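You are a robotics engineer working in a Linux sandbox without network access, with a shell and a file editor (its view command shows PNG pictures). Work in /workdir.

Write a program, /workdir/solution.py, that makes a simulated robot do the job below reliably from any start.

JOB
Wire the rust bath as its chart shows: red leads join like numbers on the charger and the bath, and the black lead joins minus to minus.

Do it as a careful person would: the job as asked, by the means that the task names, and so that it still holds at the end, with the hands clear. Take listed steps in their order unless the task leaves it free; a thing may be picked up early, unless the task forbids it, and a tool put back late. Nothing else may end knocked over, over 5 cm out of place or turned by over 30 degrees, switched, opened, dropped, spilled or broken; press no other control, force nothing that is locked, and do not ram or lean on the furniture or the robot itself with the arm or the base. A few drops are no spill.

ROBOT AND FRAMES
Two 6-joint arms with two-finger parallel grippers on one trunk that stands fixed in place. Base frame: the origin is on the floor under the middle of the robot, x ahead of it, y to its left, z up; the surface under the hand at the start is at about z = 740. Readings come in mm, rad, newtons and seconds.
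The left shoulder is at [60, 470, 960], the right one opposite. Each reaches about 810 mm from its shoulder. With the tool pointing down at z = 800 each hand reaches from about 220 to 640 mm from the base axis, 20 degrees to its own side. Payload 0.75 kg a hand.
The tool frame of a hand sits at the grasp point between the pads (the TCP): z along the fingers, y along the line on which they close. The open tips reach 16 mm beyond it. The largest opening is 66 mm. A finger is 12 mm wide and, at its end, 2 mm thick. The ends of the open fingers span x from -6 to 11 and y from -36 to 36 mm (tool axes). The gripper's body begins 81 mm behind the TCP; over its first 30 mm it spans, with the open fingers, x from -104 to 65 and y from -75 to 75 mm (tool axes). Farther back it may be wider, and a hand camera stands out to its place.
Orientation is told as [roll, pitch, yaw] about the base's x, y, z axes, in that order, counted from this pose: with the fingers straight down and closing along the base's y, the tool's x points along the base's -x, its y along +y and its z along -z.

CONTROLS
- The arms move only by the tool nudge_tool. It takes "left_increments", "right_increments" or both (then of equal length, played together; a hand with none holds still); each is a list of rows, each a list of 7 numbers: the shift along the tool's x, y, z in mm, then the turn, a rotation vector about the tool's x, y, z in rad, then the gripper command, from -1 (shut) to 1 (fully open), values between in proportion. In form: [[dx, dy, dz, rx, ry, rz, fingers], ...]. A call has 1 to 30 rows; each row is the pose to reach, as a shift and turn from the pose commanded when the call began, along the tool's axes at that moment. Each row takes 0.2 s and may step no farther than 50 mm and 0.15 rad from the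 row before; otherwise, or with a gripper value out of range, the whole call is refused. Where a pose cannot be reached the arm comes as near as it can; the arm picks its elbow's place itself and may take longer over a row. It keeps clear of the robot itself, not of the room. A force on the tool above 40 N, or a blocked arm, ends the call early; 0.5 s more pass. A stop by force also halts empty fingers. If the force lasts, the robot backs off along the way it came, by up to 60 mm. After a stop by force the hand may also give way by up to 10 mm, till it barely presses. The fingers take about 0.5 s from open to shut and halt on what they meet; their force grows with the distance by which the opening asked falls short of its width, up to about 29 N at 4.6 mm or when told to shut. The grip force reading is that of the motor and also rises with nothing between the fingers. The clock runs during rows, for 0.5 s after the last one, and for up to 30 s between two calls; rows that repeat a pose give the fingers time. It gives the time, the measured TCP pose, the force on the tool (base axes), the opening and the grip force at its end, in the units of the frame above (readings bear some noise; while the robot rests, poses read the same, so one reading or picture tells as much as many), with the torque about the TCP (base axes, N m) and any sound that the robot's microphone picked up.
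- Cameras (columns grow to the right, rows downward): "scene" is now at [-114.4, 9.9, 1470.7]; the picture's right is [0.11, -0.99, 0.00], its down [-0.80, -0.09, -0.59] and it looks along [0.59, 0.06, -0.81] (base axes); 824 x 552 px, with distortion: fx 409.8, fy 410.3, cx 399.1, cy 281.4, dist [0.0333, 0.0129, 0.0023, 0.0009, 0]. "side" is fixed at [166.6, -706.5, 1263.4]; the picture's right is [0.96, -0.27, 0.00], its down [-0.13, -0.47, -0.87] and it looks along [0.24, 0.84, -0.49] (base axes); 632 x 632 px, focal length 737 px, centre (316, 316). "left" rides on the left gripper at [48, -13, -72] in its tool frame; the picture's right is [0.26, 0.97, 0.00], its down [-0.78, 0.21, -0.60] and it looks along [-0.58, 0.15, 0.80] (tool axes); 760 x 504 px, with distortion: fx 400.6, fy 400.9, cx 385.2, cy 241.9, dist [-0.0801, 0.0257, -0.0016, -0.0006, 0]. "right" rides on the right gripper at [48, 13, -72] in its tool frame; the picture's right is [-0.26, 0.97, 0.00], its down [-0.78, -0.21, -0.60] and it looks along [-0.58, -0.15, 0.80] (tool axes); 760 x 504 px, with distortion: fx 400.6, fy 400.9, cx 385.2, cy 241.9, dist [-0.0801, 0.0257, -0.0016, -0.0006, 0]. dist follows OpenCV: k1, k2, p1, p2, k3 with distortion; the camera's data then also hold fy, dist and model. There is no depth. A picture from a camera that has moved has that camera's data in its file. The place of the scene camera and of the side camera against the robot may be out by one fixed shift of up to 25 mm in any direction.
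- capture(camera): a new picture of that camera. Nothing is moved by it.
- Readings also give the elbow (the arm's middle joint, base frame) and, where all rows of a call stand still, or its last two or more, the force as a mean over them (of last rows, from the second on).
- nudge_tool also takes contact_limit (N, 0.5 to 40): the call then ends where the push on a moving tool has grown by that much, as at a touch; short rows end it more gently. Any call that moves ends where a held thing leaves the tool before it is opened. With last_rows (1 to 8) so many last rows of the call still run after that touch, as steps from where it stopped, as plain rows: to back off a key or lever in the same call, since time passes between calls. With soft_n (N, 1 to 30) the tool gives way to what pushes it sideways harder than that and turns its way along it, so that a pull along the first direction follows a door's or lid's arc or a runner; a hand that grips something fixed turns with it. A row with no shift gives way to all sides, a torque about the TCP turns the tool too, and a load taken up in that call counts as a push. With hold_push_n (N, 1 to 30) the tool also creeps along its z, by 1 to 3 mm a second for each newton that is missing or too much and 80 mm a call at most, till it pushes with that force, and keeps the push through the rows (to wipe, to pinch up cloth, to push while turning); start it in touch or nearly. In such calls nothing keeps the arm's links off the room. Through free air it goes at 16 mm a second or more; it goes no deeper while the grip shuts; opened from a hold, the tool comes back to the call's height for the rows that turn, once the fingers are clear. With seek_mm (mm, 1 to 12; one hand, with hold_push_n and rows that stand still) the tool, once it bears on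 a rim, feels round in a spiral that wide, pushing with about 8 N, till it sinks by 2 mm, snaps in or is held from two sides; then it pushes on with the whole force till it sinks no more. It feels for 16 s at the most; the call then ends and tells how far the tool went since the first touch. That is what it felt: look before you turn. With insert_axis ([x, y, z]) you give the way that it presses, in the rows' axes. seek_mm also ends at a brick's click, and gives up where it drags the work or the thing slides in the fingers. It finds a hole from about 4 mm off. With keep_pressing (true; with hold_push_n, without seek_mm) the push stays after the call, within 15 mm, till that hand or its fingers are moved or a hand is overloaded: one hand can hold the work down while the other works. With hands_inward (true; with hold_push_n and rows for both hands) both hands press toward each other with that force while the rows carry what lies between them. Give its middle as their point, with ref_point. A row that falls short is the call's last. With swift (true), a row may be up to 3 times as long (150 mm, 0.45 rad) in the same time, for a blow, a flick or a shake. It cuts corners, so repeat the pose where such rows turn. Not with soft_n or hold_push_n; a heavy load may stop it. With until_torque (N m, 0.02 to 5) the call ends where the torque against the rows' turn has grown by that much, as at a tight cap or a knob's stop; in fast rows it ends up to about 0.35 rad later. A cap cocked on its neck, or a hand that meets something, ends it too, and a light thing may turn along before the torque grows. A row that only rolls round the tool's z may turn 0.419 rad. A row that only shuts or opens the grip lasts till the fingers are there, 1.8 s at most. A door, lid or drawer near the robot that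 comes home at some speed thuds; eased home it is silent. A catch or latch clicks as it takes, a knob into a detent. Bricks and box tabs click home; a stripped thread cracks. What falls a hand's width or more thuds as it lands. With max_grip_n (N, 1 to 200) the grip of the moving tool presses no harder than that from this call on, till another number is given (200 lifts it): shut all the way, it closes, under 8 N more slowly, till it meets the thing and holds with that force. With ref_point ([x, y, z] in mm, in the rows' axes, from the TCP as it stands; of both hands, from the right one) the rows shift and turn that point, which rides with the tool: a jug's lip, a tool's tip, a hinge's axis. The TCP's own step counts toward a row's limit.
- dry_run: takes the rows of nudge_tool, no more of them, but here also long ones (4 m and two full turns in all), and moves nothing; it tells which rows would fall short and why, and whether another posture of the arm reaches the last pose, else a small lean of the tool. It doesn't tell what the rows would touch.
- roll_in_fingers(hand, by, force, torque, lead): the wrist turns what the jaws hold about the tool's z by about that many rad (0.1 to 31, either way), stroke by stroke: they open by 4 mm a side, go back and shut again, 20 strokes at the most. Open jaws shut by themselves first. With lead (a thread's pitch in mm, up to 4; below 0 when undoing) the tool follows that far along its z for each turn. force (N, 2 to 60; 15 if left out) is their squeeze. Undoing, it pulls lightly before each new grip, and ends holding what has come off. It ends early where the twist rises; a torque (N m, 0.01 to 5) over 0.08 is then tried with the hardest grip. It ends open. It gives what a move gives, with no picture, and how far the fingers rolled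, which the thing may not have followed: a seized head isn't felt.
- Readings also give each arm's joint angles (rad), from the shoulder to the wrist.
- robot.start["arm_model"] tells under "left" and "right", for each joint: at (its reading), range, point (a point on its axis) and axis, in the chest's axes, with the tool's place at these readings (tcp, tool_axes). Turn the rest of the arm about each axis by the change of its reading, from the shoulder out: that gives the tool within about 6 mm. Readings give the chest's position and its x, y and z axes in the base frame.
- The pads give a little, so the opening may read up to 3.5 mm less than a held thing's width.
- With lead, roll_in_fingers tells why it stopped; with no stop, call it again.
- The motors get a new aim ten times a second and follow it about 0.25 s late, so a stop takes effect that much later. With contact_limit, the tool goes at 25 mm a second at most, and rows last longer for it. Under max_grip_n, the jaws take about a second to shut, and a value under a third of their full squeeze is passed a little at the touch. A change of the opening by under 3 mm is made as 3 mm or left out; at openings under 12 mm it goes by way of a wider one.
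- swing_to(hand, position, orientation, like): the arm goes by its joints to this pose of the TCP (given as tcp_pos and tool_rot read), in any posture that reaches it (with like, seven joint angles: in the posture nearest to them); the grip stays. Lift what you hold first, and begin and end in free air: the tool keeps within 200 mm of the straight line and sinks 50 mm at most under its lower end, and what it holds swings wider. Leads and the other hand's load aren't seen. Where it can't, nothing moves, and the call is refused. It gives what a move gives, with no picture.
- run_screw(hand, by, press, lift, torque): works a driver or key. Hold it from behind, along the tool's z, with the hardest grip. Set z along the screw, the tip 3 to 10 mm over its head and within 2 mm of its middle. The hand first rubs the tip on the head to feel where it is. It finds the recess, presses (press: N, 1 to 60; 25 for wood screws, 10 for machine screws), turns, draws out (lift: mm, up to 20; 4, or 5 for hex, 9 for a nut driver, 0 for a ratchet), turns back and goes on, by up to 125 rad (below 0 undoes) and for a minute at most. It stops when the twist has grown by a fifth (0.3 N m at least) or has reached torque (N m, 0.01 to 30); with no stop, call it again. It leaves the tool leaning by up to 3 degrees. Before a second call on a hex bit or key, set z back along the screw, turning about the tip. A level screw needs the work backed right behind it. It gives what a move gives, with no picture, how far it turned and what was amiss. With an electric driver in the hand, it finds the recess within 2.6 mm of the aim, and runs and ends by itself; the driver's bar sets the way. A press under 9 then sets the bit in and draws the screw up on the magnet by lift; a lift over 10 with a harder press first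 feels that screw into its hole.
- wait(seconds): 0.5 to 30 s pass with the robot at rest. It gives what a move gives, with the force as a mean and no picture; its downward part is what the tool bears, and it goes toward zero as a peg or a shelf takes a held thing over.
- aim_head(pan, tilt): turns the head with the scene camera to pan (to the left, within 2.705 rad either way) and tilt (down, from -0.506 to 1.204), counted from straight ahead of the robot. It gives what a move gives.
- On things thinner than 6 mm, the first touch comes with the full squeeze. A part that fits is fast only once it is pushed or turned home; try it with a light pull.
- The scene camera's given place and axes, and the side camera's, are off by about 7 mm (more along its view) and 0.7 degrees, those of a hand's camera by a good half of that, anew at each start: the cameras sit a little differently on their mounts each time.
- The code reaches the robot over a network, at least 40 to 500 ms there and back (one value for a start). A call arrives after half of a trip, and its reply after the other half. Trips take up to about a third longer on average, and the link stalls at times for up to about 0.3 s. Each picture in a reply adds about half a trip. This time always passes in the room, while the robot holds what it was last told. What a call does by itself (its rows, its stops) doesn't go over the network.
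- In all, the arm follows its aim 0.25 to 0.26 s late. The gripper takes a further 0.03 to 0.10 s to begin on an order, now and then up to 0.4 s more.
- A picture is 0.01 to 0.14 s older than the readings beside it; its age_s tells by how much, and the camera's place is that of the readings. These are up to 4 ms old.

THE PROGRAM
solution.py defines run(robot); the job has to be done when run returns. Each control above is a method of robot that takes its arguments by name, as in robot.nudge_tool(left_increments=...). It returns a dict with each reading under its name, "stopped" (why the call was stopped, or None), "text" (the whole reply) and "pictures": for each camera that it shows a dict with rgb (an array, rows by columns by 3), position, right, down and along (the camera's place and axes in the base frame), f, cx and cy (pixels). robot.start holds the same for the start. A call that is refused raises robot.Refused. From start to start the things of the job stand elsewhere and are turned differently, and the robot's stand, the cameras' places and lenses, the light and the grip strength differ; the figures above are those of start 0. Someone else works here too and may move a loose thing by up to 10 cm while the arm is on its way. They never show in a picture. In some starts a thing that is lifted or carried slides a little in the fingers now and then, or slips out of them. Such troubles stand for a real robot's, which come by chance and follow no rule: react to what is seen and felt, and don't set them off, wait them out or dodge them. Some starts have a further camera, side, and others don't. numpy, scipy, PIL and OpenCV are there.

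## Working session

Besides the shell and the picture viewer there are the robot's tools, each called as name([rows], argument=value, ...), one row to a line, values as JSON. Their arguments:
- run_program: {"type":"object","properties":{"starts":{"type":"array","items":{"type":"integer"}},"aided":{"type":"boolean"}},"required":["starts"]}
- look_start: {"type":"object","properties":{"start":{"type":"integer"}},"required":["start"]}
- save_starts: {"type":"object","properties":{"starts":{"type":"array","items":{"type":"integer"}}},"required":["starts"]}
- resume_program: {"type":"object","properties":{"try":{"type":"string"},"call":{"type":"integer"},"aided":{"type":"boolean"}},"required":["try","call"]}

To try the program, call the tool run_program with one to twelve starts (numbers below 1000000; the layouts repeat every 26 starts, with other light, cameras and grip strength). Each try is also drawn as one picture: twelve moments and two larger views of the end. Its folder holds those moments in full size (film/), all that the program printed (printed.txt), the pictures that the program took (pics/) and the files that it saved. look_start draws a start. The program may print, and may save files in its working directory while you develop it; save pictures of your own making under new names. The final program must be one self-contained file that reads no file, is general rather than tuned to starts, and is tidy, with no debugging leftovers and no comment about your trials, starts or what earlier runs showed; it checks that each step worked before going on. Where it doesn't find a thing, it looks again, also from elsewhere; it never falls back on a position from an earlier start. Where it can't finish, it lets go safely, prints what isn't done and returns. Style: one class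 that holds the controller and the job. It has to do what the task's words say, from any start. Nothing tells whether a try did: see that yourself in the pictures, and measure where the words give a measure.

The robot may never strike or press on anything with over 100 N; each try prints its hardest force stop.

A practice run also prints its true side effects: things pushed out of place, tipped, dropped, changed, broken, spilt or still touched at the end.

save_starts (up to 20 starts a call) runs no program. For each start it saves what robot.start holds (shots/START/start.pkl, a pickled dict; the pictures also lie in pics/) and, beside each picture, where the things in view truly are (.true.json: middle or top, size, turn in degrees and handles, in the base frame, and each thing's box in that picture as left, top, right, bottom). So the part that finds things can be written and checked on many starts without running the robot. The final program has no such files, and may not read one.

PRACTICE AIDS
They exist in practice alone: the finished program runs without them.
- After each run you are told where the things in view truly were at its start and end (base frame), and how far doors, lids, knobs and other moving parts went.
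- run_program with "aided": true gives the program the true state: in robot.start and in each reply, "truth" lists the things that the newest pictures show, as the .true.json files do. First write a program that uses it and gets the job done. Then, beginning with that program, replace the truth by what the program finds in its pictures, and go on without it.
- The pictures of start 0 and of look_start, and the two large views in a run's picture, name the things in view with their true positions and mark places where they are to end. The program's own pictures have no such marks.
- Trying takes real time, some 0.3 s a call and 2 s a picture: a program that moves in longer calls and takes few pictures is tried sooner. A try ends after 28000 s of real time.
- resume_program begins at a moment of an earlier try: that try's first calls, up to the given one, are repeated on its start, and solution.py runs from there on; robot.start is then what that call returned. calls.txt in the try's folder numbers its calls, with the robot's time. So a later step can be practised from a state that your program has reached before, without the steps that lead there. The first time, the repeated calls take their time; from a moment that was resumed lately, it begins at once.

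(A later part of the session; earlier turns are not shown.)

```bash
cd /workdir && sed -n 1,520p ctl.py
```

```text
class Mishap(Exception):
    """A step did not go as it should."""


class Wiring:
    """Joins the charger and the bath, one plug at a time."""

    ORDER = ("2", "4", "minus", "3", "1")
    SLANT = np.radians(51)
    LOOKOUTS = ((35, 20, 90, 0.6), (45, 12, 35, 0.25), (20, 8, 11, 0))

    def __init__(self, robot):
        self.robot = robot
        self.last = robot.start
        self.shoulder = {hand: np.array(self.last["chest position"]) + np.array(self.last["chest axes"]).T
                         @ robot.start["arm_model"][hand]["point"][1] for hand in SIDES}
        self.grip = {hand: 66. for hand in SIDES}
        self.lag = {hand: np.zeros(6) for hand in SIDES}
        self.mount = {}
        for hand in SIDES:
            p, R = self.pose(hand)
            view = make_view(robot.start["pictures"][hand])
            at, axes = R.T @ (view.p - p), R.T @ view.R
            self.mount[hand] = Bag(told_p=at, told_R=axes, p=at, R=axes, quality=0.)
        self.offset = {hand: np.zeros(3) for hand in SIDES}
        self.devices = [charger_model(), bath_model()]
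        for device in self.devices:
            device.p, device.heading, device.seen_by = None, 0., {}
        self.plugs = []
        self.leads = {}
        self.held = None
        self.scene = None
        self.table = np.zeros(CELLS.shape[:2], bool)

    # ---------------------------------------------------------------- moving

    def pose(self, hand):
        return (np.array(self.last[hand + "_tcp_pos"], float),
                Rotation.from_euler("xyz", self.last[hand + "_tool_rot"]).as_matrix() @ STRAIGHT_DOWN)

    def width(self, hand):
        return self.last[hand + "_grip_width"]

    def chain(self, hand, change=np.zeros(6)):
        """The tool's pose on the chest and its Jacobian, with the joints turned by change from their readings."""
        model, angles = self.robot.start["arm_model"][hand], self.last[hand + "_joint angles"]
        R, shift, joints = np.eye(3), np.zeros(3), []
        for i, more in zip(JOINTS, change):
            axis, point = R @ model["axis"][i], R @ model["point"][i] + shift
            joints.append((axis, point))
            swing = turn(axis * (angles[i] + more - model["at"][i]))
            R, shift = swing @ R, swing @ (shift - point) + point
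        p = R @ model["tcp"] + shift
        return p, R @ np.transpose(model["tool_axes"]), np.stack([np.r_[np.cross(axis, p - point), axis] for axis, point in joints], 1)

    def joint_step(self, hand, twist):
        J = self.chain(hand)[2] * np.repeat([1, 200], 3)[:, None]
        return np.linalg.solve(J.T @ J + 25 * np.eye(6), J.T @ (twist * np.repeat([1, 200], 3)))

    def send(self, hand, poses, origin=None, **options):
        """Plays poses, counted from origin, on one hand."""
        p, R = origin or self.pose(hand)
        fingers = float(np.clip(self.grip[hand] / 33 - 1, -1, 1))
        rows = [[*map(float, R.T @ (q - p)), *map(float, turn_of(R.T @ Q)), fingers] for q, Q in poses]
        try:
            self.last = self.robot.nudge_tool(**{hand + "_increments": rows}, **options)
        except self.robot.Refused as refusal:
            raise Mishap(f"a move was refused: {refusal}")
        if self.last["stopped"]:
            self.lag[hand] = PLAY * [0, 1, 0, 0, 0, 0]
        if self.held and "snap" in self.last["text"]:
            self.held.home = True
        if self.held and self.held.hand == hand and self.width(hand) < 8 and not self.held.home:
            self.held.plug.p, self.held.plug.seen = np.r_[self.pose(hand)[0][:2], LYING], False
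            self.held = None
            raise Mishap("the plug slipped out of the fingers")
        if self.last["stopped"]:
            raise Mishap(f"the {hand} arm was stopped: {self.last['stopped']}")

    def angles(self, hand, p, R):
        """Heading, lean and roll of a pose, with the heading counted round from the way the arm points."""
        heading, roll, lean = Rotation.from_matrix(R @ STRAIGHT_DOWN).as_euler("ZXY")
        arm = heading_of(p - 200 * R[:, 2] - self.shoulder[hand])
        return np.array([arm + wrapped(heading - arm), -lean, roll])

    def path(self, hand, start, goal, step):
        """Poses from start to goal: in a straight line, or bowed toward the shoulder and upward as reach and room ask."""
        a, b = self.angles(hand, *start), self.angles(hand, *goal)
        inward, far = level(heading_of(self.shoulder[hand] - (start[0] + goal[0]) / 2)), np.linalg.norm(goal[0] - start[0])

        def comfort(poses):
            return np.min([(self.ease(hand, p, R), self.room(hand, p - self.offset[hand], R, self.grip[hand]) / 100) for p, R in poses], 0)

        enough, paths = np.minimum(comfort([start, goal]), 0.3) - [0.12, 0.04], []
        for bow in sorted((x * inward + z * UP for x in (0, 30, 60, 100) for z in (0, 35, 70)), key=np.linalg.norm):
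            n = int(max((far + 3 * np.linalg.norm(bow)) / step, np.linalg.norm(b - a) / 0.115)) + 1
            poses = [(start[0] + k * (goal[0] - start[0]) + bow * np.sin(np.pi * k), tool_axes(*(a + k * (b - a))))
                     for k in np.arange(1, n + 1) / n]
            spare = (comfort(poses) - enough).min()
            if spare >= 0 or far < 100:
                return poses
            paths.append((spare - np.linalg.norm(bow) / 1000, poses))
        return max(paths, key=lambda path: path[0])[1]

    def move(self, hand, p, R, within=None, step=35.):
        """Goes straight to a pose through free air, then corrects on the readings till it is within so many mm."""
        for _ in range(6):
            poses = [self.pose(hand)] + self.path(hand, self.pose(hand), (p, R), step)
            if len(poses) <= 3:
                self.creep(hand, p, R)
            else:
                self.send(hand, poses[1:21])
                self.lag[hand] = PLAY * np.sign(self.joint_step(hand, twist_between(*poses[:21][-2:])))
            if len(poses) <= 21:
                break
        for _ in range(5):
            miss = twist_between(self.pose(hand), (p, R))
            if np.linalg.norm(miss[:3]) > 45 or np.linalg.norm(miss[3:]) > 0.25:
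                raise Mishap(f"the {hand} arm fell short")
            if not within or np.linalg.norm(miss * [1, 1, 0.5, 100, 100, 100]) < within:
                break
            self.creep(hand, p, R)

    def creep(self, hand, p, R, free=True, push=0.):
        """A short, exact move. Each joint is told to go further by the lag of its friction, and by what it gives under
        a downward push (N) on the held pin. In free air that lag is known anew for each joint that moves."""
        start, lag, J = self.pose(hand), self.lag[hand], self.chain(hand)[2]
        step = self.joint_step(hand, twist_between(start, (p, R)))
        lead = np.where(np.abs(step) > 0.0005, np.sign(step) * PLAY, np.clip(lag, -PLAY, PLAY))
        first = lead
        if push:
            load = np.r_[-push * UP, np.cross(R @ (self.held.p + TIP * self.held.axis), -push * UP)]
            first, lead = lag, np.sign(self.joint_step(hand, load * [1, 1, 1, 0, 0, 0])) * PLAY + J.T @ load / STIFFNESS
        knots = [lag, first, lead + step]
        changes = [a + k * (b - a) for a, b in zip(knots, knots[1:])
                   for n in [int(np.linalg.norm(J @ (b - a) * np.repeat([1, 150], 3)) / (4 if push else 14)) + 1] for k in np.arange(1, n + 1) / n]
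        self.send(hand, [self.chain(hand, change)[:2] for change in changes[-30:]], self.chain(hand, lag)[:2])
        moved = self.joint_step(hand, twist_between(start, self.pose(hand)))
        lag = lead + step - moved
        self.lag[hand] = np.where(np.abs(moved) > 0.0026, np.sign(moved) * PLAY, np.clip(lag, -PLAY, PLAY)) if free else lag

    def lower(self, hand, p, R, doubt):
        """Lowers the hand on the vertical through p till it rests lightly on something, which is due within doubt mm of p.

        Returns how high above p it stands."""
        now = self.pose(hand)[0][2] - p[2]
        for height in np.arange(doubt + 4, -doubt - 5, -2.5):
            if height < now - 1:
                self.creep(hand, p + height * UP, R, free=height > doubt)
                before, now = now, self.pose(hand)[0][2] - p[2]
                if height <= doubt and now > height + 2.2 and now > before - 1.2:
                    break
        return now

    def set_grip(self, hand, width):
        self.grip[hand] = width
        self.send(hand, [self.pose(hand)] * 3)

    def park(self, hand):
        home = np.array([300., 430 * SIDES[hand], 1030])
        p, R = self.pose(hand)
        if np.linalg.norm(p - home) < 40:
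            return
        try:
            if p[2] < 930:
                self.move(hand, np.r_[p[:2] - unit(p[:2] - self.shoulder[hand][:2]) * (p[0] > 380) * 30, 950], R)
            self.grip[hand] = 66.
            self.move(hand, home, STRAIGHT_DOWN, step=45.)
        except Mishap:
            try:
                self.last = self.robot.swing_to(hand=hand, position=home.tolist(), orientation=[0., 0., 0.],
                                                like=list(self.robot.start[hand + "_joint angles"]))
            except self.robot.Refused as refusal:
                raise Mishap(f"the {hand} arm can't get clear: {refusal}")

    # ---------------------------------------------------------------- reach and room

    def ease(self, hand, p, R):
        """How far the arm stays from its limits at a pose: at least 1 when at ease, below 0 when it can't get there."""
        upper, fore = 305.9, 300.
        wrist = p - 200 * R[:, 2] - self.shoulder[hand]
        far = np.linalg.norm(wrist)
        if not 150 < far < 600:
            return -1 - abs(far - 600) / 100
        out, rise = level(heading_of(wrist)), np.arcsin(wrist[2] / far)
        shoulder = rise + np.arccos((upper ** 2 + far ** 2 - fore ** 2) / (2 * upper * far))
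        slope = rise - np.arccos((fore ** 2 + far ** 2 - upper ** 2) / (2 * fore * far))
        forearm, side, z = out * np.cos(slope) + UP * np.sin(slope), np.cross(UP, out), R[:, 2]
        hinge = unit(np.cross(forearm, z))
        bend = np.arccos(np.clip(forearm @ z, -1, 1))
        twist = np.arctan2(z @ side, z @ np.cross(side, forearm))
        spin = np.arctan2(R[:, 1] @ np.cross(z, hinge), R[:, 1] @ hinge)
        return min((598 - far) / 40, (shoulder - 0.2) / 0.1, (bend - 0.2) / 0.25, (2.12 - bend) / 0.15,
                   (2.75 - abs(twist)) / 0.3, (2.85 - abs(spin)) / 0.3)

    def socket(self, device, name):
        return device.p + turn(UP * device.heading) @ device.sockets[name]

    def room(self, hand, p, R, width, but=None):
        """The gap between the gripper and the fixed or standing things, leaving aside the plug or device that it works on;
        p is in the scene camera's reckoning."""
        local, finger = gripper_points(hand, width)
        points = local @ R.T + p
        gaps = [points[~finger, 2].min() - TABLE - 9,
                box_distance(points + self.offset[hand], np.array([-130., 0, 633]), 0, [300, 900, 200]).min() - 5]
        for device in self.devices:
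            if device.p is None:
                continue
            doubt = -5 if device is but else 0.08 * np.linalg.norm(local - [0, 0, 15], axis=1)
            for x, deep, wide, top in device.solids:
                centre = device.p + x * level(device.heading) + (top - 100 - device.top) * UP
                resting = finger * any(plug is but and plug.p[2] > top for plug in self.plugs)
                gaps.append((box_distance(points, centre, device.heading, [deep, wide, 100]) - doubt + 16 * resting).min())
            gaps += [box_distance(points, self.socket(device, name) + UP * 20, 0, [7, 7, 22]).min() for name in device.filled]
            gaps.append(box_distance(points, np.array([device.p[0] + 240, 0, 850]), 0, [100, 900, 180]).min())
        for plug in self.plugs:
            if plug.socket is None and plug.seen and plug is not but and points[:, 2].min() < plug.p[2] + 33:
                gaps.append(box_distance(points, plug.p, heading_of(plug.axis), [14, 6, 6]).min() + 7)
        return min(gaps)

    def grasp(self, p, axis, slant, roll, flip=False):
        """The pose and the opening that take a lying plug, with the fingers at slant to its axis and their tips on the table."""
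        R = tool_axes(heading_of(axis) + np.pi * (not flip), slant - np.pi / 2, roll)
        width = 31 - 22 * abs(roll)
        low = -np.min(np.stack(grid((-1.6, 8.3), (-width / 2 - 2, width / 2 + 2), [15]), 1) @ R[2])
        rise = unit(UP - R[:, 1] * R[2, 1])
        return p - axis * (10 if slant < 1.1 else 0) + rise * (low - 7.5) / rise[2], R, width

    def grasp_merit(self, hand, plug, p, axis, style):
        q, R, width = self.grasp(p, axis, *style)
        merit = min(1, *(self.ease(hand, q + self.offset[hand] + UP * up, R) for up in (0, 90)))
        return min(merit, (self.room(hand, q, R, width, plug) - 2) / 12) if merit > 0 else merit

    def best_grasp(self, hand, plug, to_insert, at=None):
        """The best way for a hand to take a plug, as it lies or at another pose, as (merit, style); merit is below 0 if
        there is none. Ways that have failed count less."""
        if to_insert:
            styles = [(self.SLANT + more, roll, False) for more in (0, 0.08) for roll in (0, -0.13, 0.13)]
        else:
            styles = [(slant, roll, flip) for slant in (np.pi / 2, 1.25) for roll in (0, -0.13, 0.13, -0.24, 0.24, -0.33, 0.33)
                      for flip in (False, True)]
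        return max((self.grasp_merit(hand, plug, *(at or (plug.p, plug.axis)), style) * 0.4 ** plug.tried.count((hand, style))
                    * (1 - 1.8 * abs(style[1]) - 0.8 * abs(style[0] - styles[0][0])), style) for style in styles)

    def plugging_pose(self, hand, socket, heading, held, back=0., aside=0., up=0., lean=0.):
        """The pose that holds the tip of the pin so far before a socket, to the hand's own side of it and above it."""
        R, left = tool_axes(heading, self.SLANT), np.cross(UP, level(heading))
        R = turn(left * lean) @ aligning(R @ held.axis, -UP) @ R
        return socket - back * level(heading) + aside * SIDES[hand] * left + up * UP - R @ (held.p + TIP * held.axis), R

    def best_heading(self, hand, device, name):
        """The best side from which a hand can plug into a socket, as (merit, heading)."""
        axis = np.array([np.sin(self.SLANT), 0, np.cos(self.SLANT)])
        held = Bag(p=9 * axis + [-4, 0, 3], axis=axis)
        socket = self.socket(device, name)
        shift = device.seen_by[hand].p - device.p if hand in device.seen_by else self.offset[hand]
        ranked = []
        for heading in device.heading + np.radians(np.arange(-60, 61, 7.5)):
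            poses = [self.plugging_pose(hand, socket, heading, held, *at) for at in ((0, 0, -16), (0, 6, 0), (45, 0, 0), *self.LOOKOUTS)]
            merit = min(1, *(self.ease(hand, p + shift, R) for p, R in poses))
            if merit > 0:
                merit = min(merit, *((self.room(hand, p, R, 26, device) - 1) / 8 for p, R in poses))
< truncated lines 263-271 >
...unt, width = make_view(self.robot.capture(camera=hand)["pictures"][hand]), self.mount[hand], self.width(hand)
        R = view.R @ mount.told_R.T
        p = view.p - R @ mount.told_p
        if mount.quality < 0.9 and width > 25:
            view.p, view.R = mount.told_p, mount.told_R
            fingers = finger_outline(width)
            fit = fit_outline(view, lambda x: placed(fingers, x[:3] + view.p - turn(x[3:]) @ view.p, turn(x[3:])),
                              [4, 4, 4, .005, .005, .005], [40, 30, 20, 10, 5, 3, 2])
            if fit.good.mean() > max(mount.quality, 0.4):
                back = turn(-fit.x[3:])
                mount.p, mount.R, mount.quality = mount.told_p - back @ fit.x[:3], back @ mount.told_R, fit.good.mean()
        view.p, view.R, view.tcp = p + R @ mount.p, R @ mount.R, p
        view.hidden = finger_mask(view, p, R, width)
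        return view

    def open_table(self, eye, spots, margin=4.):
        """Which spots lie before or beside the devices, and are not covered by them as seen from eye."""
        free = spots[:, 0] < max(device.p[0] for device in self.devices) + 70
        for device in self.devices:
            for z in np.linspace(LYING, device.top, 6):
                at = spots + (eye - spots) * (z - LYING) / (eye[2] - LYING)
                free &= box_distance(at, device.p, device.heading, [*device.half, 200]) > margin - 12 * (z > LYING)
        return free

    def find_devices(self, view):
        for device in self.devices:
            guess = (np.array([520, 50, device.top]), np.eye(3), 300) if device.p is None else (device.p, turn(UP * device.heading), 130)
            found = find_device(view, device, *guess, 0.55, [8, 8, .5, .005, .005, .08], 8)
            if found.score < 0.3:
                raise Mishap(f"the {device.name} is not in sight")
            for known in device.seen_by.values():
                known.p = known.p + found.p - device.p
            device.p, device.heading = found.p, heading_of(found.R[:, 0])

    def loose_plugs(self, view, lift, shift=np.zeros(3)):
        """The plugs that lie on the table or on the charger; shift is where the view's camera takes the scene camera's origin to be."""
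        charger, eye = self.devices[0], view.p - shift
        seen = lying_plugs(view, LYING, lift, lambda spots: self.open_table(eye, spots - shift))
        seen += lying_plugs(view, charger.top + 7.5, lift, lambda spots: box_distance(spots - shift, charger.p, charger.heading, [*charger.half, 99]) < 0)
        return [plug for plug in seen if plug.edges > 0.55 and plug.paint > 0.22]

    def stands(self, device, name):
        """How clearly the scene picture shows the plug standing in a socket, from 0 to 1."""
        at, colour = self.socket(device, name), device.filled[name].colour
        across = unit(np.cross(at - self.scene.p, UP))
        return min(sample(self.scene.paint, colour, project(self.scene, at + up[:, None] * UP + aside[:, None] * across)).mean()
                   for up, aside in (grid(heights, (-4, -2, 0, 2, 4)) for heights in ((2, 4, 6), (15, 18, 21))))

    def survey(self):
        """With the hands out of the way, finds the devices and the loose plugs, and checks the plugged ones."""
        for hand in sorted(SIDES, key=lambda hand: self.pose(hand)[0][2]):
            self.park(hand)
        if self.scene is None:
            self.last = self.robot.aim_head(pan=0.1, tilt=0.9)
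        self.scene = make_view(self.robot.capture(camera="scene")["pictures"]["scene"])
        self.find_devices(self.scene)
        for plug in self.plugs:
            plug.seen = False
            if plug.socket and self.stands(*plug.socket) < 0.2:
                print(f"the plug is out of socket {plug.socket[1]} of the {plug.socket[0].name}")
                del plug.socket[0].filled[plug.socket[1]]
                plug.p, plug.socket = self.socket(*plug.socket), None
        self.follow(self.loose_plugs(self.scene, 0.5))
        self.table |= self.spanned()

    def spanned(self):
        """The cells between the things that stand and lie on the table."""
        points = [device.p + turn(UP * device.heading) @ [0, side * device.half[1], 0] for device in self.devices for side in (1, -1)]
        points += [plug.p + s * plug.axis for plug in self.plugs if plug.socket is None and plug.seen for s in (-24, 30)]
        hull = cv2.convexHull(np.stack(cell_of(np.array(points))[::-1], 1).astype(np.int32))
        return cv2.fillConvexPoly(np.zeros(self.table.shape, np.uint8), hull, 1).astype(bool)

    def follow(self, seen):
        """Matches the plugs in a picture to those that are missing; the rest are new."""
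        loose = [plug for plug in self.plugs if plug.socket is None and not plug.seen]
        cost = np.array([[np.sqrt(np.linalg.norm(a.p - b.p)) + 3 * (1 - a.axis @ b.axis) + 1000 * (a.colour != b.colour)
                          - 8 * b.edges for b in seen] for a in loose]).reshape(len(loose), len(seen))
        used = set()
        for i, j in zip(*linear_sum_assignment(cost)):
            if cost[i, j] < 500:
                loose[i].p, loose[i].axis, loose[i].seen = seen[j].p, seen[j].axis, True
                used.add(j)
        for j, plug in enumerate(seen):
            if j not in used and sum(known.colour == plug.colour for known in self.plugs) < (8 if plug.colour == RED else 2):
                self.plugs.append(Bag(p=plug.p, axis=plug.axis, colour=plug.colour, seen=True, mate=None, socket=None, tried=[]))
        self.pair()

    def pair(self):
        """Finds out which plugs are the two ends of one lead, by following the cords over the table."""
        for colour in (RED, DARK):
            single = [plug for plug in self.plugs if plug.mate is None and plug.colour == colour]
            if len(single) < 2:
                continue
            length = cord_lengths(self.scene, np.array([plug.p - 28 * plug.axis for plug in single]), colour)
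            left = [i for i, plug in enumerate(single) if plug.axis[1] > 0]
            right = [i for i, plug in enumerate(single) if plug.axis[1] <= 0]
            cost = np.array([[length[i, j] + 0.03 * (single[i].p[0] - single[j].p[0]) ** 2 for j in right] for i in left])
            for i, j in zip(*linear_sum_assignment(cost.reshape(len(left), len(right)))):
                single[left[i]].mate, single[right[j]].mate = single[right[j]], single[left[i]]

    def match(self, hand, seen):
        """Tells which of the known plugs each one in a hand's picture is (or None), by the pattern that they make."""
        known = [plug for plug in self.plugs if plug.socket is None and plug.seen]
        best = (0., [None] * len(seen))
        for shift in [a.p - b.p for a in seen for b in known if a.colour == b.colour]:
            off = np.linalg.norm((shift - self.offset[hand])[:2])
            gaps = np.array([[np.linalg.norm((a.p - b.p - shift)[:2]) + 99 * (a.colour != b.colour) + 20 * (1 - a.axis @ b.axis)
                              for b in known] for a in seen])
            merit = np.maximum(1 - gaps.min(1) / 18, 0).sum() + 0.5 - off / 40
            if off < 60 and merit > best[0]:
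                best = (merit, [known[gap.argmin()] if gap.min() < 14 else None for gap in gaps])
        return best[1]

    def spot(self, hand, plug):
        """Finds a plug in the picture of a hand above it."""
        seen = [other for other in lying_plugs(self.look(hand), plug.p[2]) if other.edges > 0.62 and other.paint > 0.2]
        for other, known in zip(seen, self.match(hand, seen)):
            if known is plug:
                return other.p, other.axis
        raise Mishap("the plug is not where it was")

    def viewpoint(self, spot):
        """The merit, the hand and the pose for a look at a spot of the table from nearly straight above."""
        views = []
        for hand in SIDES:
            for aside, lean in zip(*grid(np.arange(-1.5, 1.6, 0.5), (-0.45, -0.2, 0.05))):
                R = tool_axes(heading_of(spot - self.shoulder[hand]) + aside, lean)
                p = spot - R @ [-72, 0, 190]
                merit = min(1, self.ease(hand, p + self.offset[hand], R), (self.room(hand, p, R, 66) - 25) / 20)
                views.append((merit * (0.5 - lean - 0.15 * abs(aside)), hand, p + self.offset[hand], R))
        return max(views, key=lambda view: view[0])

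    def search(self, near, found):
        """Looks over the table with the hands' cameras, from near outward, till found() holds."""
        middle = np.mean([device.p for device in self.devices], 0)
        spots = np.stack(grid((200, middle[0] - 150, middle[0]), middle[1] + np.arange(-300, 301, 200), [LYING]), 1)
        for spot in [np.r_[near[:2], LYING], *sorted(spots, key=lambda spot: np.linalg.norm(spot - near))]:
            merit, hand, p, R = self.viewpoint(spot)
            if merit <= 0:
                continue
            self.park(next(other for other in SIDES if other != hand))
            self.move(hand, np.r_[p[:2], max(p[2], 980)], R)
            self.move(hand, p, R)
            seen = self.loose_plugs(self.look(hand), 6., self.offset[hand])
            new = [plug for plug, known in zip(seen, self.match(hand, seen)) if known is None]
            for plug in new:
                plug.p = np.r_[(plug.p - self.offset[hand])[:2], LYING if plug.p[2] < 790 else self.devices[0].top + 7.5]
            self.follow(new)
            if found():
                return self.park(hand)
        raise Mishap("a plug is nowhere to be seen")

    def gauge(self, view, anew=False):
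        """Measures how the plug sits in the fingers, and hides it in the view."""
        held, mount = self.held, self.mount[self.held.hand]
        own = Bag(**{**vars(view), "p": mount.p, "R": mount.R, "edge": view.hue})
        own.hidden = finger_mask(own, np.zeros(3), np.eye(3), self.width(held.hand) + 1, [-SIDES[held.hand]])
        best = fit_held(own, held.p, held.axis, held.plug.colour, False)
        if anew or best.ends < 0.7:
            moved = fit_held(own, held.p * [1, 0, 1], unit(held.axis * [1, 0, 1]), held.plug.colour, True)
            if anew or moved.ends > best.ends + 0.2:
                best = moved
        if best.score < 0.45 or best.ends < 0.3:
            raise Mishap("the plug does not sit well in the fingers")
        held.p, held.axis = best.p, best.axis
        hull = cv2.convexHull(best.fit.px.round().astype(np.int32))
        view.hidden |= cv2.fillConvexPoly(np.zeros(view.hidden.shape, np.uint8), hull, 1).astype(bool)

    def sight(self, hand, device, name, *spans):
        """Finds a device in a hand's picture, within the least of these spans (mm) that holds it. Its top is level, which
        tells how the hand truly stands."""
        view = self.look(hand)
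        if self.held:
            self.gauge(view)
        known = self.belief(hand, device)
        view.p, view.R = view.tcp + known.tilt @ (view.p - view.tcp), known.tilt @ view.R
        upright, fits = turn(UP * device.heading), []
        for span in spans:
            spread = np.repeat([10, .06], 3) * min(1, span / 25)
            fits.append(find_device(view, device, known.p, upright, span, 0.15 * (span > 20), spread, min(6., 1 + span / 5), view.tcp))
            if fits[-1].score > 0.45:
                break
        found = max(fits, key=lambda fit: fit.score)
        if found.score < 0.3 and found.discs[name] < 14:
            raise Mishap(f"the {hand} hand does not see the {device.name}")
        wrong = upright @ found.R.T
        device.seen_by[hand] = Bag(p=view.tcp + wrong @ (found.p - view.tcp), tilt=wrong @ known.tilt)

    def belief(self, hand, device):
        """Where a device stands by a hand's readings, and the turn that takes the read axes of its tool to the true ones."""
        return device.seen_by.get(hand) or Bag(p=device.p + self.offset[hand], tilt=np.eye(3))

    # ---------------------------------------------------------------- handling

    def take(self, hand, plug, to_insert):
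        _, style = self.best_grasp(hand, plug, to_insert)
        plug.tried.append((hand, style))
        q, R, width = self.grasp(plug.p + self.offset[hand], plug.axis, *style)
        self.grip[hand] = 66.
        self.move(hand, q + UP * 150 - 30 * level(heading_of(q - self.shoulder[hand])), R)
        self.move(hand, q + UP * 90, R)
        p, axis = self.spot(hand, plug)
        self.grip[hand] = width
        for height in (40, 17, 17, 17):
            q, R, _ = self.grasp(p, axis, *style)
            self.move(hand, q + UP * height, R, within=2.)
            view = self.look(hand)
            seen = [other for other in lying_plugs(view, p[2], allowed=lambda spots: np.linalg.norm(spots - p, axis=1) < 30)
                    if other.colour == plug.colour and other.edges > 0.5 and np.linalg.norm(other.p - p) < 20]
            if not seen:
                raise Mishap("the plug is no longer under the hand")
            p, axis = seen[0].p, unit(seen[0].axis * [1, 1, 0])
            q, R, _ = self.grasp(p, axis, *style)
            if height < 20 and np.linalg.norm((q - self.pose(hand)[0])[:2]) < 2.5:
                break
        for other in SIDES:
            if other == hand or not self.offset[other].any():
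                self.offset[other] = (p - plug.p) * [1, 1, 0]
        if self.lower(hand, q, R, 6) > 11:
            raise Mishap("the fingers do not get down to the plug")
        self.set_grip(hand, 0.)
        if not 11 < self.width(hand) < 17:
            self.set_grip(hand, 32.)
            raise Mishap("the fingers did not close on the plug")
        q, R = self.pose(hand)
        self.held = Bag(hand=hand, plug=plug, p=R.T @ (np.r_[p[:2], q[2] - 6] - q), axis=R.T @ axis, style=style, home=False)
        self.move(hand, q + UP * 85 - 15 * axis, R, step=25.)
        plug.tried = []
        self.gauge(self.look(hand), anew=True)

    def lay(self, p, axis, doubt):
        """Lays the held plug on the table, which it is due to touch within doubt mm."""
        held, hand = self.held, self.held.hand
        q, R, _ = self.grasp(p + self.offset[hand], axis, held.style[0], 0, held.style[2])
        here = self.pose(hand)[0]
        if here[2] > q[2] + 120:
            self.move(hand, np.r_[q[:2] - 30 * unit(q[:2] - self.shoulder[hand][:2]), min(here[2], 930)], R)
        self.move(hand, q + UP * 90, R)
        self.move(hand, q + UP * (doubt + 13), R, within=3.)
        self.lower(hand, q, R, doubt)
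        held.plug.p, held.plug.axis = p, axis
        self.held = None
        self.set_grip(hand, 30.)
        self.move(hand, self.pose(hand)[0] + UP * 60, R)

    def rake(self, plug):
        """Draws a plug out with the fingertips from where it lies too close to something to be gripped."""
        ways = []
        for heading in heading_of(plug.axis) + np.array([1.1, 1.57, 2.04, -1.1, -1.57, -2.04]):
            out = -level(heading)
```

```bash
cd /workdir && sed -n 260,275p ctl.py; echo ......; sed -n 515,771p ctl.py
```

```text
            merit = min(1, *(self.ease(hand, p + shift, R) for p, R in poses))
            if merit > 0:
                merit = min(merit, *((self.room(hand, p, R, 26, device) - 1) / 8 for p, R in poses))
                merit *= 1 - 0.5 * abs(heading - device.heading)
            ranked.append((merit, heading))
        return max(ranked)

    # ---------------------------------------------------------------- looking

    def look(self, hand):
        """A picture of a hand's camera, placed by the fingers that it sees."""
        view, mount, width = make_view(self.robot.capture(camera=hand)["pictures"][hand]), self.mount[hand], self.width(hand)
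        R = view.R @ mount.told_R.T
        p = view.p - R @ mount.told_p
        if mount.quality < 0.9 and width > 25:
            view.p, view.R = mount.told_p, mount.told_R
......

    def rake(self, plug):
        """Draws a plug out with the fingertips from where it lies too close to something to be gripped."""
        ways = []
        for heading in heading_of(plug.axis) + np.array([1.1, 1.57, 2.04, -1.1, -1.57, -2.04]):
            out = -level(heading)
            if max(self.best_grasp(hand, plug, False, (plug.p + 65 * out, plug.axis))[0] for hand in SIDES) <= 0:
                continue
            for hand in SIDES:
                for lean, beyond in zip(*grid((0.15, 0.3, 0.45, 0.6), (16, 11, 6))):
                    R = tool_axes(heading, lean)
                    grasp = -beyond * out - 7 * UP - R @ [8.3, 0, 15]
                    ease = min(self.ease(hand, plug.p + self.offset[hand] + grasp + more, R) for more in (0, 70 * out, 60 * (out + UP)))
                    merit = min(1, ease, (self.room(hand, plug.p + grasp, R, 12, plug) + 1) / 5)
                    ways.append((merit * (beyond / 16 - 0.4 * lean + 0.2 * abs(np.cross(out, plug.axis)[2])), hand, grasp, R, out))
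        merit, hand, grasp, R, out = max(ways, key=lambda way: way[0], default=(0,) * 5)
        if merit <= 0:
            raise Mishap("the plug is out of the hands' reach")
        for height in (130, 60):
            self.move(hand, plug.p + self.offset[hand] + grasp + 60 * out + height * UP, R, within=8.)
        q = self.spot(hand, plug)[0] * [1, 1, 0] + plug.p[2] * UP + grasp
        self.grip[hand] = 12.
        self.move(hand, q + 26 * UP, R, within=2.)
        q = q + (self.lower(hand, q, R, 12) + 1) * UP
        for far in range(10, 81, 10):
            self.creep(hand, q + far * out, R)
        self.move(hand, q + 70 * (out + UP), R)
        plug.p, plug.tried = plug.p + 65 * out, []

    def aim(self, device, name, heading, *offsets):
        """The pose to ask of the holding hand so that the pin truly stands at these offsets from a socket."""
        known = self.belief(self.held.hand, device)
        p, R = self.plugging_pose(self.held.hand, self.socket(device, name) + known.p - device.p, heading, self.held, *offsets)
        return p, known.tilt.T @ R

    def sound(self, device, name):
        """With the pin resting on a device's top, learns how far it is from the camera, which a picture tells only roughly."""
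        held, hand = self.held, self.held.hand
        self.sight(hand, device, name, 2, 6)
        (p, R), known = self.pose(hand), self.belief(hand, device)
        ball, R = held.p + (TIP - PIN) * held.axis, known.tilt @ R
        ray = unit(ball - self.mount[hand].p)
        held.p = held.p + ray * np.clip((known.p[2] + PIN - (p + R @ ball)[2]) / (R @ ray)[2], -6, 6)

    def press(self, top):
        """Pushes the held plug down ever harder from where its pin has come to rest, twisting it to and fro once it is in the
        hole; top is the hand's height with the pin's tip at the rim. Tells whether it snapped home, and how deep it went."""
        hand, tip, force = self.held.hand, self.held.p + TIP * self.held.axis, 5.
        p, R = self.pose(hand)
        line, depth = p + R @ tip, top - p[2]
        for side in (1, -1) * 12:
            (p, Q), home = self.pose(hand), self.held.home
            at = p + Q @ tip
            line = at if depth < 5 else line
            Q = turn(UP * 0.07 * side * (depth > 5 and not home)) @ R
            self.creep(hand, np.r_[line[:2], at[2]] - Q @ tip, Q, free=False, push=force)
            before, depth = depth, top - self.pose(hand)[0][2]
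            force += 2.5 * (depth < before + 1.5 and not self.held.home)
            if home or force > (26 if depth > 2.5 else 10) or np.linalg.norm(self.last[hand + "_force"]) > 34:
                break
        self.creep(hand, *self.pose(hand), free=False)
        return depth

    def insert(self, device, name):
        held, hand = self.held, self.held.hand
        _, heading = self.best_heading(hand, device, name)
        p, R = self.aim(device, name, heading, *self.LOOKOUTS[0])
        before = [p + [-back, 0, -15] for back in (70, 45, 20)]
        self.move(hand, next((q for q in before if self.ease(hand, q, R) > 0.3), p), R)
        for offsets, within, spans in zip(self.LOOKOUTS, (None, 5., 2.), ((110,), (18, 30), (6, 15))):
            self.move(hand, *self.aim(device, name, heading, *offsets), within=within)
            self.sight(hand, device, name, *spans)
        for aside in (6.5, 0, 0, 0):
            self.move(hand, *self.aim(device, name, heading, 0, aside, 8), within=2.)
            p, R = self.aim(device, name, heading, 0, aside)
            self.lower(hand, p, R, 3)
            if aside == 0 and self.press(p[2]) > 2.5:
                break
            self.sound(device, name)
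            self.creep(hand, self.pose(hand)[0] + 9 * UP, R)
        else:
            raise Mishap("the pin does not find the hole")
        for _ in range(2):
            if not held.home:
                self.regrip(4)
                self.press(p[2] + 4)
        if not held.home:
            raise Mishap("the plug does not go home")
        self.held = None
        held.plug.socket, device.filled[name] = (device, name), held.plug
        self.set_grip(hand, 26.)
        p, R = self.pose(hand)
        self.move(hand, p - 45 * level(heading) + 16 * UP, R)
        self.move(hand, p - 70 * level(heading) + 90 * UP, R)

    def regrip(self, rise):
        """Takes the plug, which stands in its socket, anew and so many mm higher."""
        hand = self.held.hand
        self.set_grip(hand, 22.)
        p, R = self.pose(hand)
        self.move(hand, p + rise * UP, R, within=1.5)
        self.held.p = self.held.p + (self.pose(hand)[0] - p)[2] * self.held.axis
        self.set_grip(hand, 0.)

    # ---------------------------------------------------------------- the job

    def free_places(self, plug, anchor):
        """Spots and directions on the table where a plug may be laid, with their costs, the best first; anchor is the socket
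        of the lead's other end."""
        busy = np.maximum(cord_map(self.scene, RED), cord_map(self.scene, DARK)) > 0.7
        busy &= box_distance(CELLS, plug.p - 4 * plug.axis, heading_of(plug.axis), [40, 16, 99]) > 0
        gap = CELL * cv2.distanceTransform((~busy).astype(np.uint8), cv2.DIST_L2, 5)
        solid = np.min([box_distance(CELLS, device.p, device.heading, [*device.half, 200]) for device in self.devices], 0)
        spots = CELLS[::3, ::3][(self.table & (gap > 5) & (solid > 14))[::3, ::3]] * [1, 1, 0] + LYING * UP
        spots = spots[self.open_table(self.scene.p, spots, 14)]
        index, heading = grid(np.arange(len(spots)), np.radians(np.arange(0, 360, 12)))
        spots, axes = spots[index], np.c_[np.cos(heading), np.sin(heading), 0 * heading]
        cost = np.linalg.norm(spots - plug.p, axis=1) / 250 + 0.4 * (1 - axes @ plug.axis)
        for s, t, need in ((-20, 0, 7), (-10, 0, 11), (0, 0, 11), (10, 0, 11), (20, 0, 5), (28, 0, 5), (2, 16, 7), (2, -16, 7)):
            cells = cell_of(spots + s * axes + t * np.cross(UP, axes))
            cost += 0.6 * np.maximum(1 - gap[cells] / need, 0) + 9 * (solid[cells] < need + 2)
        rear = spots - 24 * axes
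        if anchor is not None:
            span = np.linalg.norm((rear - anchor)[:, :2], axis=1)
            cost += np.maximum(span - SLACK, 0) / 50 + 9 * (span > SLACK + 70)
        if plug.mate.socket is None:
            cost += np.maximum(np.linalg.norm(rear - plug.mate.p, axis=1) - (CORD - 30), 0) / 70
        return [(spots[i], axes[i], cost[i]) for i in np.argsort(cost)[:6000]]

    def better_place(self, plug, taker, ways, anchor):
        """One of the hands in ways (each with its best grasp), and a place to which it can move a plug so that the hand
        named taker can take it for plugging."""
        best = (np.inf,)
        for p, axis, cost in self.free_places(plug, anchor):
            if cost > best[0]:
                break
            merit = self.grasp_merit(taker, plug, p, axis, (self.SLANT, 0, False))
            for hand, (own, (slant, _, flip)) in ways.items():
                if merit > 0.6 and own > 0 and self.grasp_merit(hand, plug, p, axis, (slant, 0, flip)) > 0.45:
                    best = min(best, (cost + 1 - merit + 1 - own, hand, p, axis), key=lambda way: way[0])
        if len(best) == 1:
            raise Mishap("there is no way to move the plug to a better place")
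        return best[1:]

    def shift(self, plug, taker, anchor):
        ways = {hand: self.best_grasp(hand, plug, False) for hand in SIDES}
        if max(ways.values())[0] < 0.06:
            return self.rake(plug)
        hand, p, axis = self.better_place(plug, taker, ways, anchor)
        self.take(hand, plug, False)
        self.lay(p, axis, 12)

    def put_back(self):
        """After a mishap, lays down the plug that a hand still holds, which may have to be twisted out of a socket first."""
        held, hand = self.held, self.held.hand
        start, R = self.pose(hand)
        if start[2] < 940:
            for i, pull in enumerate(range(2, 28, 3)):
                Q = turn(UP * 0.07 * (-1) ** i) @ R
                self.creep(hand, np.r_[start[:2], self.pose(hand)[0][2] + 4] + (R - Q) @ held.p, Q, free=False, push=-pull)
                if self.pose(hand)[0][2] > start[2] + 18:
                    break
            self.creep(hand, *self.pose(hand), free=False)
            self.move(hand, np.r_[start[:2] - 30 * unit(start[:2] - self.shoulder[hand][:2]), min(start[2] + 90, 970)], R)
        anchor = self.socket(*held.plug.mate.socket) if held.plug.mate.socket else None
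        self.lay(*self.better_place(held.plug, hand, {hand: (1, held.style)}, anchor)[1:], 28)

    def way(self, plug, device, name):
        """The cost of putting a plug into a socket, the hand that does it, and whether it can take the plug as it lies."""
        ways = []
        for hand in SIDES:
            reach = self.best_heading(hand, device, name)[0]
            take = self.best_grasp(hand, plug, True)[0]
            ways.append(((1 - reach) * 2 + 50 * (reach <= 0.1) + (1 - take if take > 0.2 else 3), hand, take > 0.2))
        return min(ways)

    def whole_leads(self, name):
        """The plugs of the known leads that are not yet spoken for and have the colour for these sockets."""
        return [plug for plug in self.plugs if plug.colour == (DARK if name == "minus" else RED)
                and plug.mate and not any(end is plug or end is plug.mate for end in self.leads.values())]

    def choose_lead(self, name):
        """One plug of the lead for these sockets: the farthest loose lead of the right colour, and from then on the same."""
        if name not in self.leads:
            if not self.whole_leads(name):
                self.search(np.array([200, self.devices[0].p[1] + 130, LYING]), lambda: self.whole_leads(name))
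            self.leads[name] = max(self.whole_leads(name), key=lambda plug: plug.p[0] + plug.mate.p[0])
        return self.leads[name]

    def next_step(self, name):
        """The plug to put in next for these sockets, the device that it goes into, and the device for its other end."""
        one, steps = self.choose_lead(name), []
        for plug in (one, one.mate):
            for device, other in (self.devices, self.devices[::-1]):
                if plug.mate.socket and plug.mate.socket[0] is other:
                    return plug, device, other
                carry, pull = (np.linalg.norm((self.socket(device, name) - end.p)[:2]) for end in (plug, plug.mate))
                steps.append((self.way(plug, device, name)[0] + self.way(plug.mate, other, name)[0] + max(pull - SLACK, 0) / 100
                              + (carry + np.linalg.norm(self.socket(other, name) - plug.mate.p)) / 100 + 5 * (not plug.seen), plug, device, other))
        return min(steps, key=lambda step: step[0])[1:]

    def dragged_well(self, plug, socket):
        """Whether a plug can still be picked up after its other end has dragged it toward a socket."""
        away = (plug.p - socket) * [1, 1, 0]
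        pull = max(np.linalg.norm(away) - SLACK, 0)
        at = (plug.p - pull * unit(away), unit(plug.axis + pull / 40 * unit(away)))
        return pull < 15 or max(self.best_grasp(hand, plug, False, at)[0] for hand in SIDES) > 0.5

    def advance(self, name):
        """Takes the next step with the lead for these sockets: plugs in one end, or lays one ready."""
        plug, device, other = self.next_step(name)
        if not plug.seen:
            self.search(plug.p, lambda: plug.seen)
        mate, socket = plug.mate, self.socket(device, name)
        _, hand, ready = self.way(plug, device, name)
        if not ready:
            self.shift(plug, hand, self.socket(other, name))
        elif mate.seen and not mate.tried and not self.dragged_well(mate, socket):
            self.shift(mate, self.way(mate, other, name)[1], socket)
        else:
            self.take(hand, plug, True)
            self.insert(device, name)

    def recover(self):
        """Leaves both hands empty."""
        for _ in range(2):
            try:
                if self.held:
                    self.put_back()
            except Mishap as mishap:
                print(mishap)
        self.held = None
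        for hand in SIDES:
            if self.grip[hand] < 20:
                self.set_grip(hand, 30.)

    def unwired(self):
        return [name for name in self.ORDER if any(name not in device.filled for device in self.devices)]

    def run(self):
        tries = dict.fromkeys(self.ORDER, 14)
        name = self.ORDER[0]
        while name and sum(tries.values()) > 0:
            try:
                tries[name] -= 1
                self.survey()
                name = next((name for name in self.unwired() if tries[name] > 0), None)
                if name:
                    self.advance(name)
            except Mishap as mishap:
                print(f"lead {name}: {mishap}")
                self.recover()
        print("not wired: " + ", ".join(self.unwired()) if self.unwired() else "all five leads are plugged in")


def run(robot):
    Wiring(robot).run()
```

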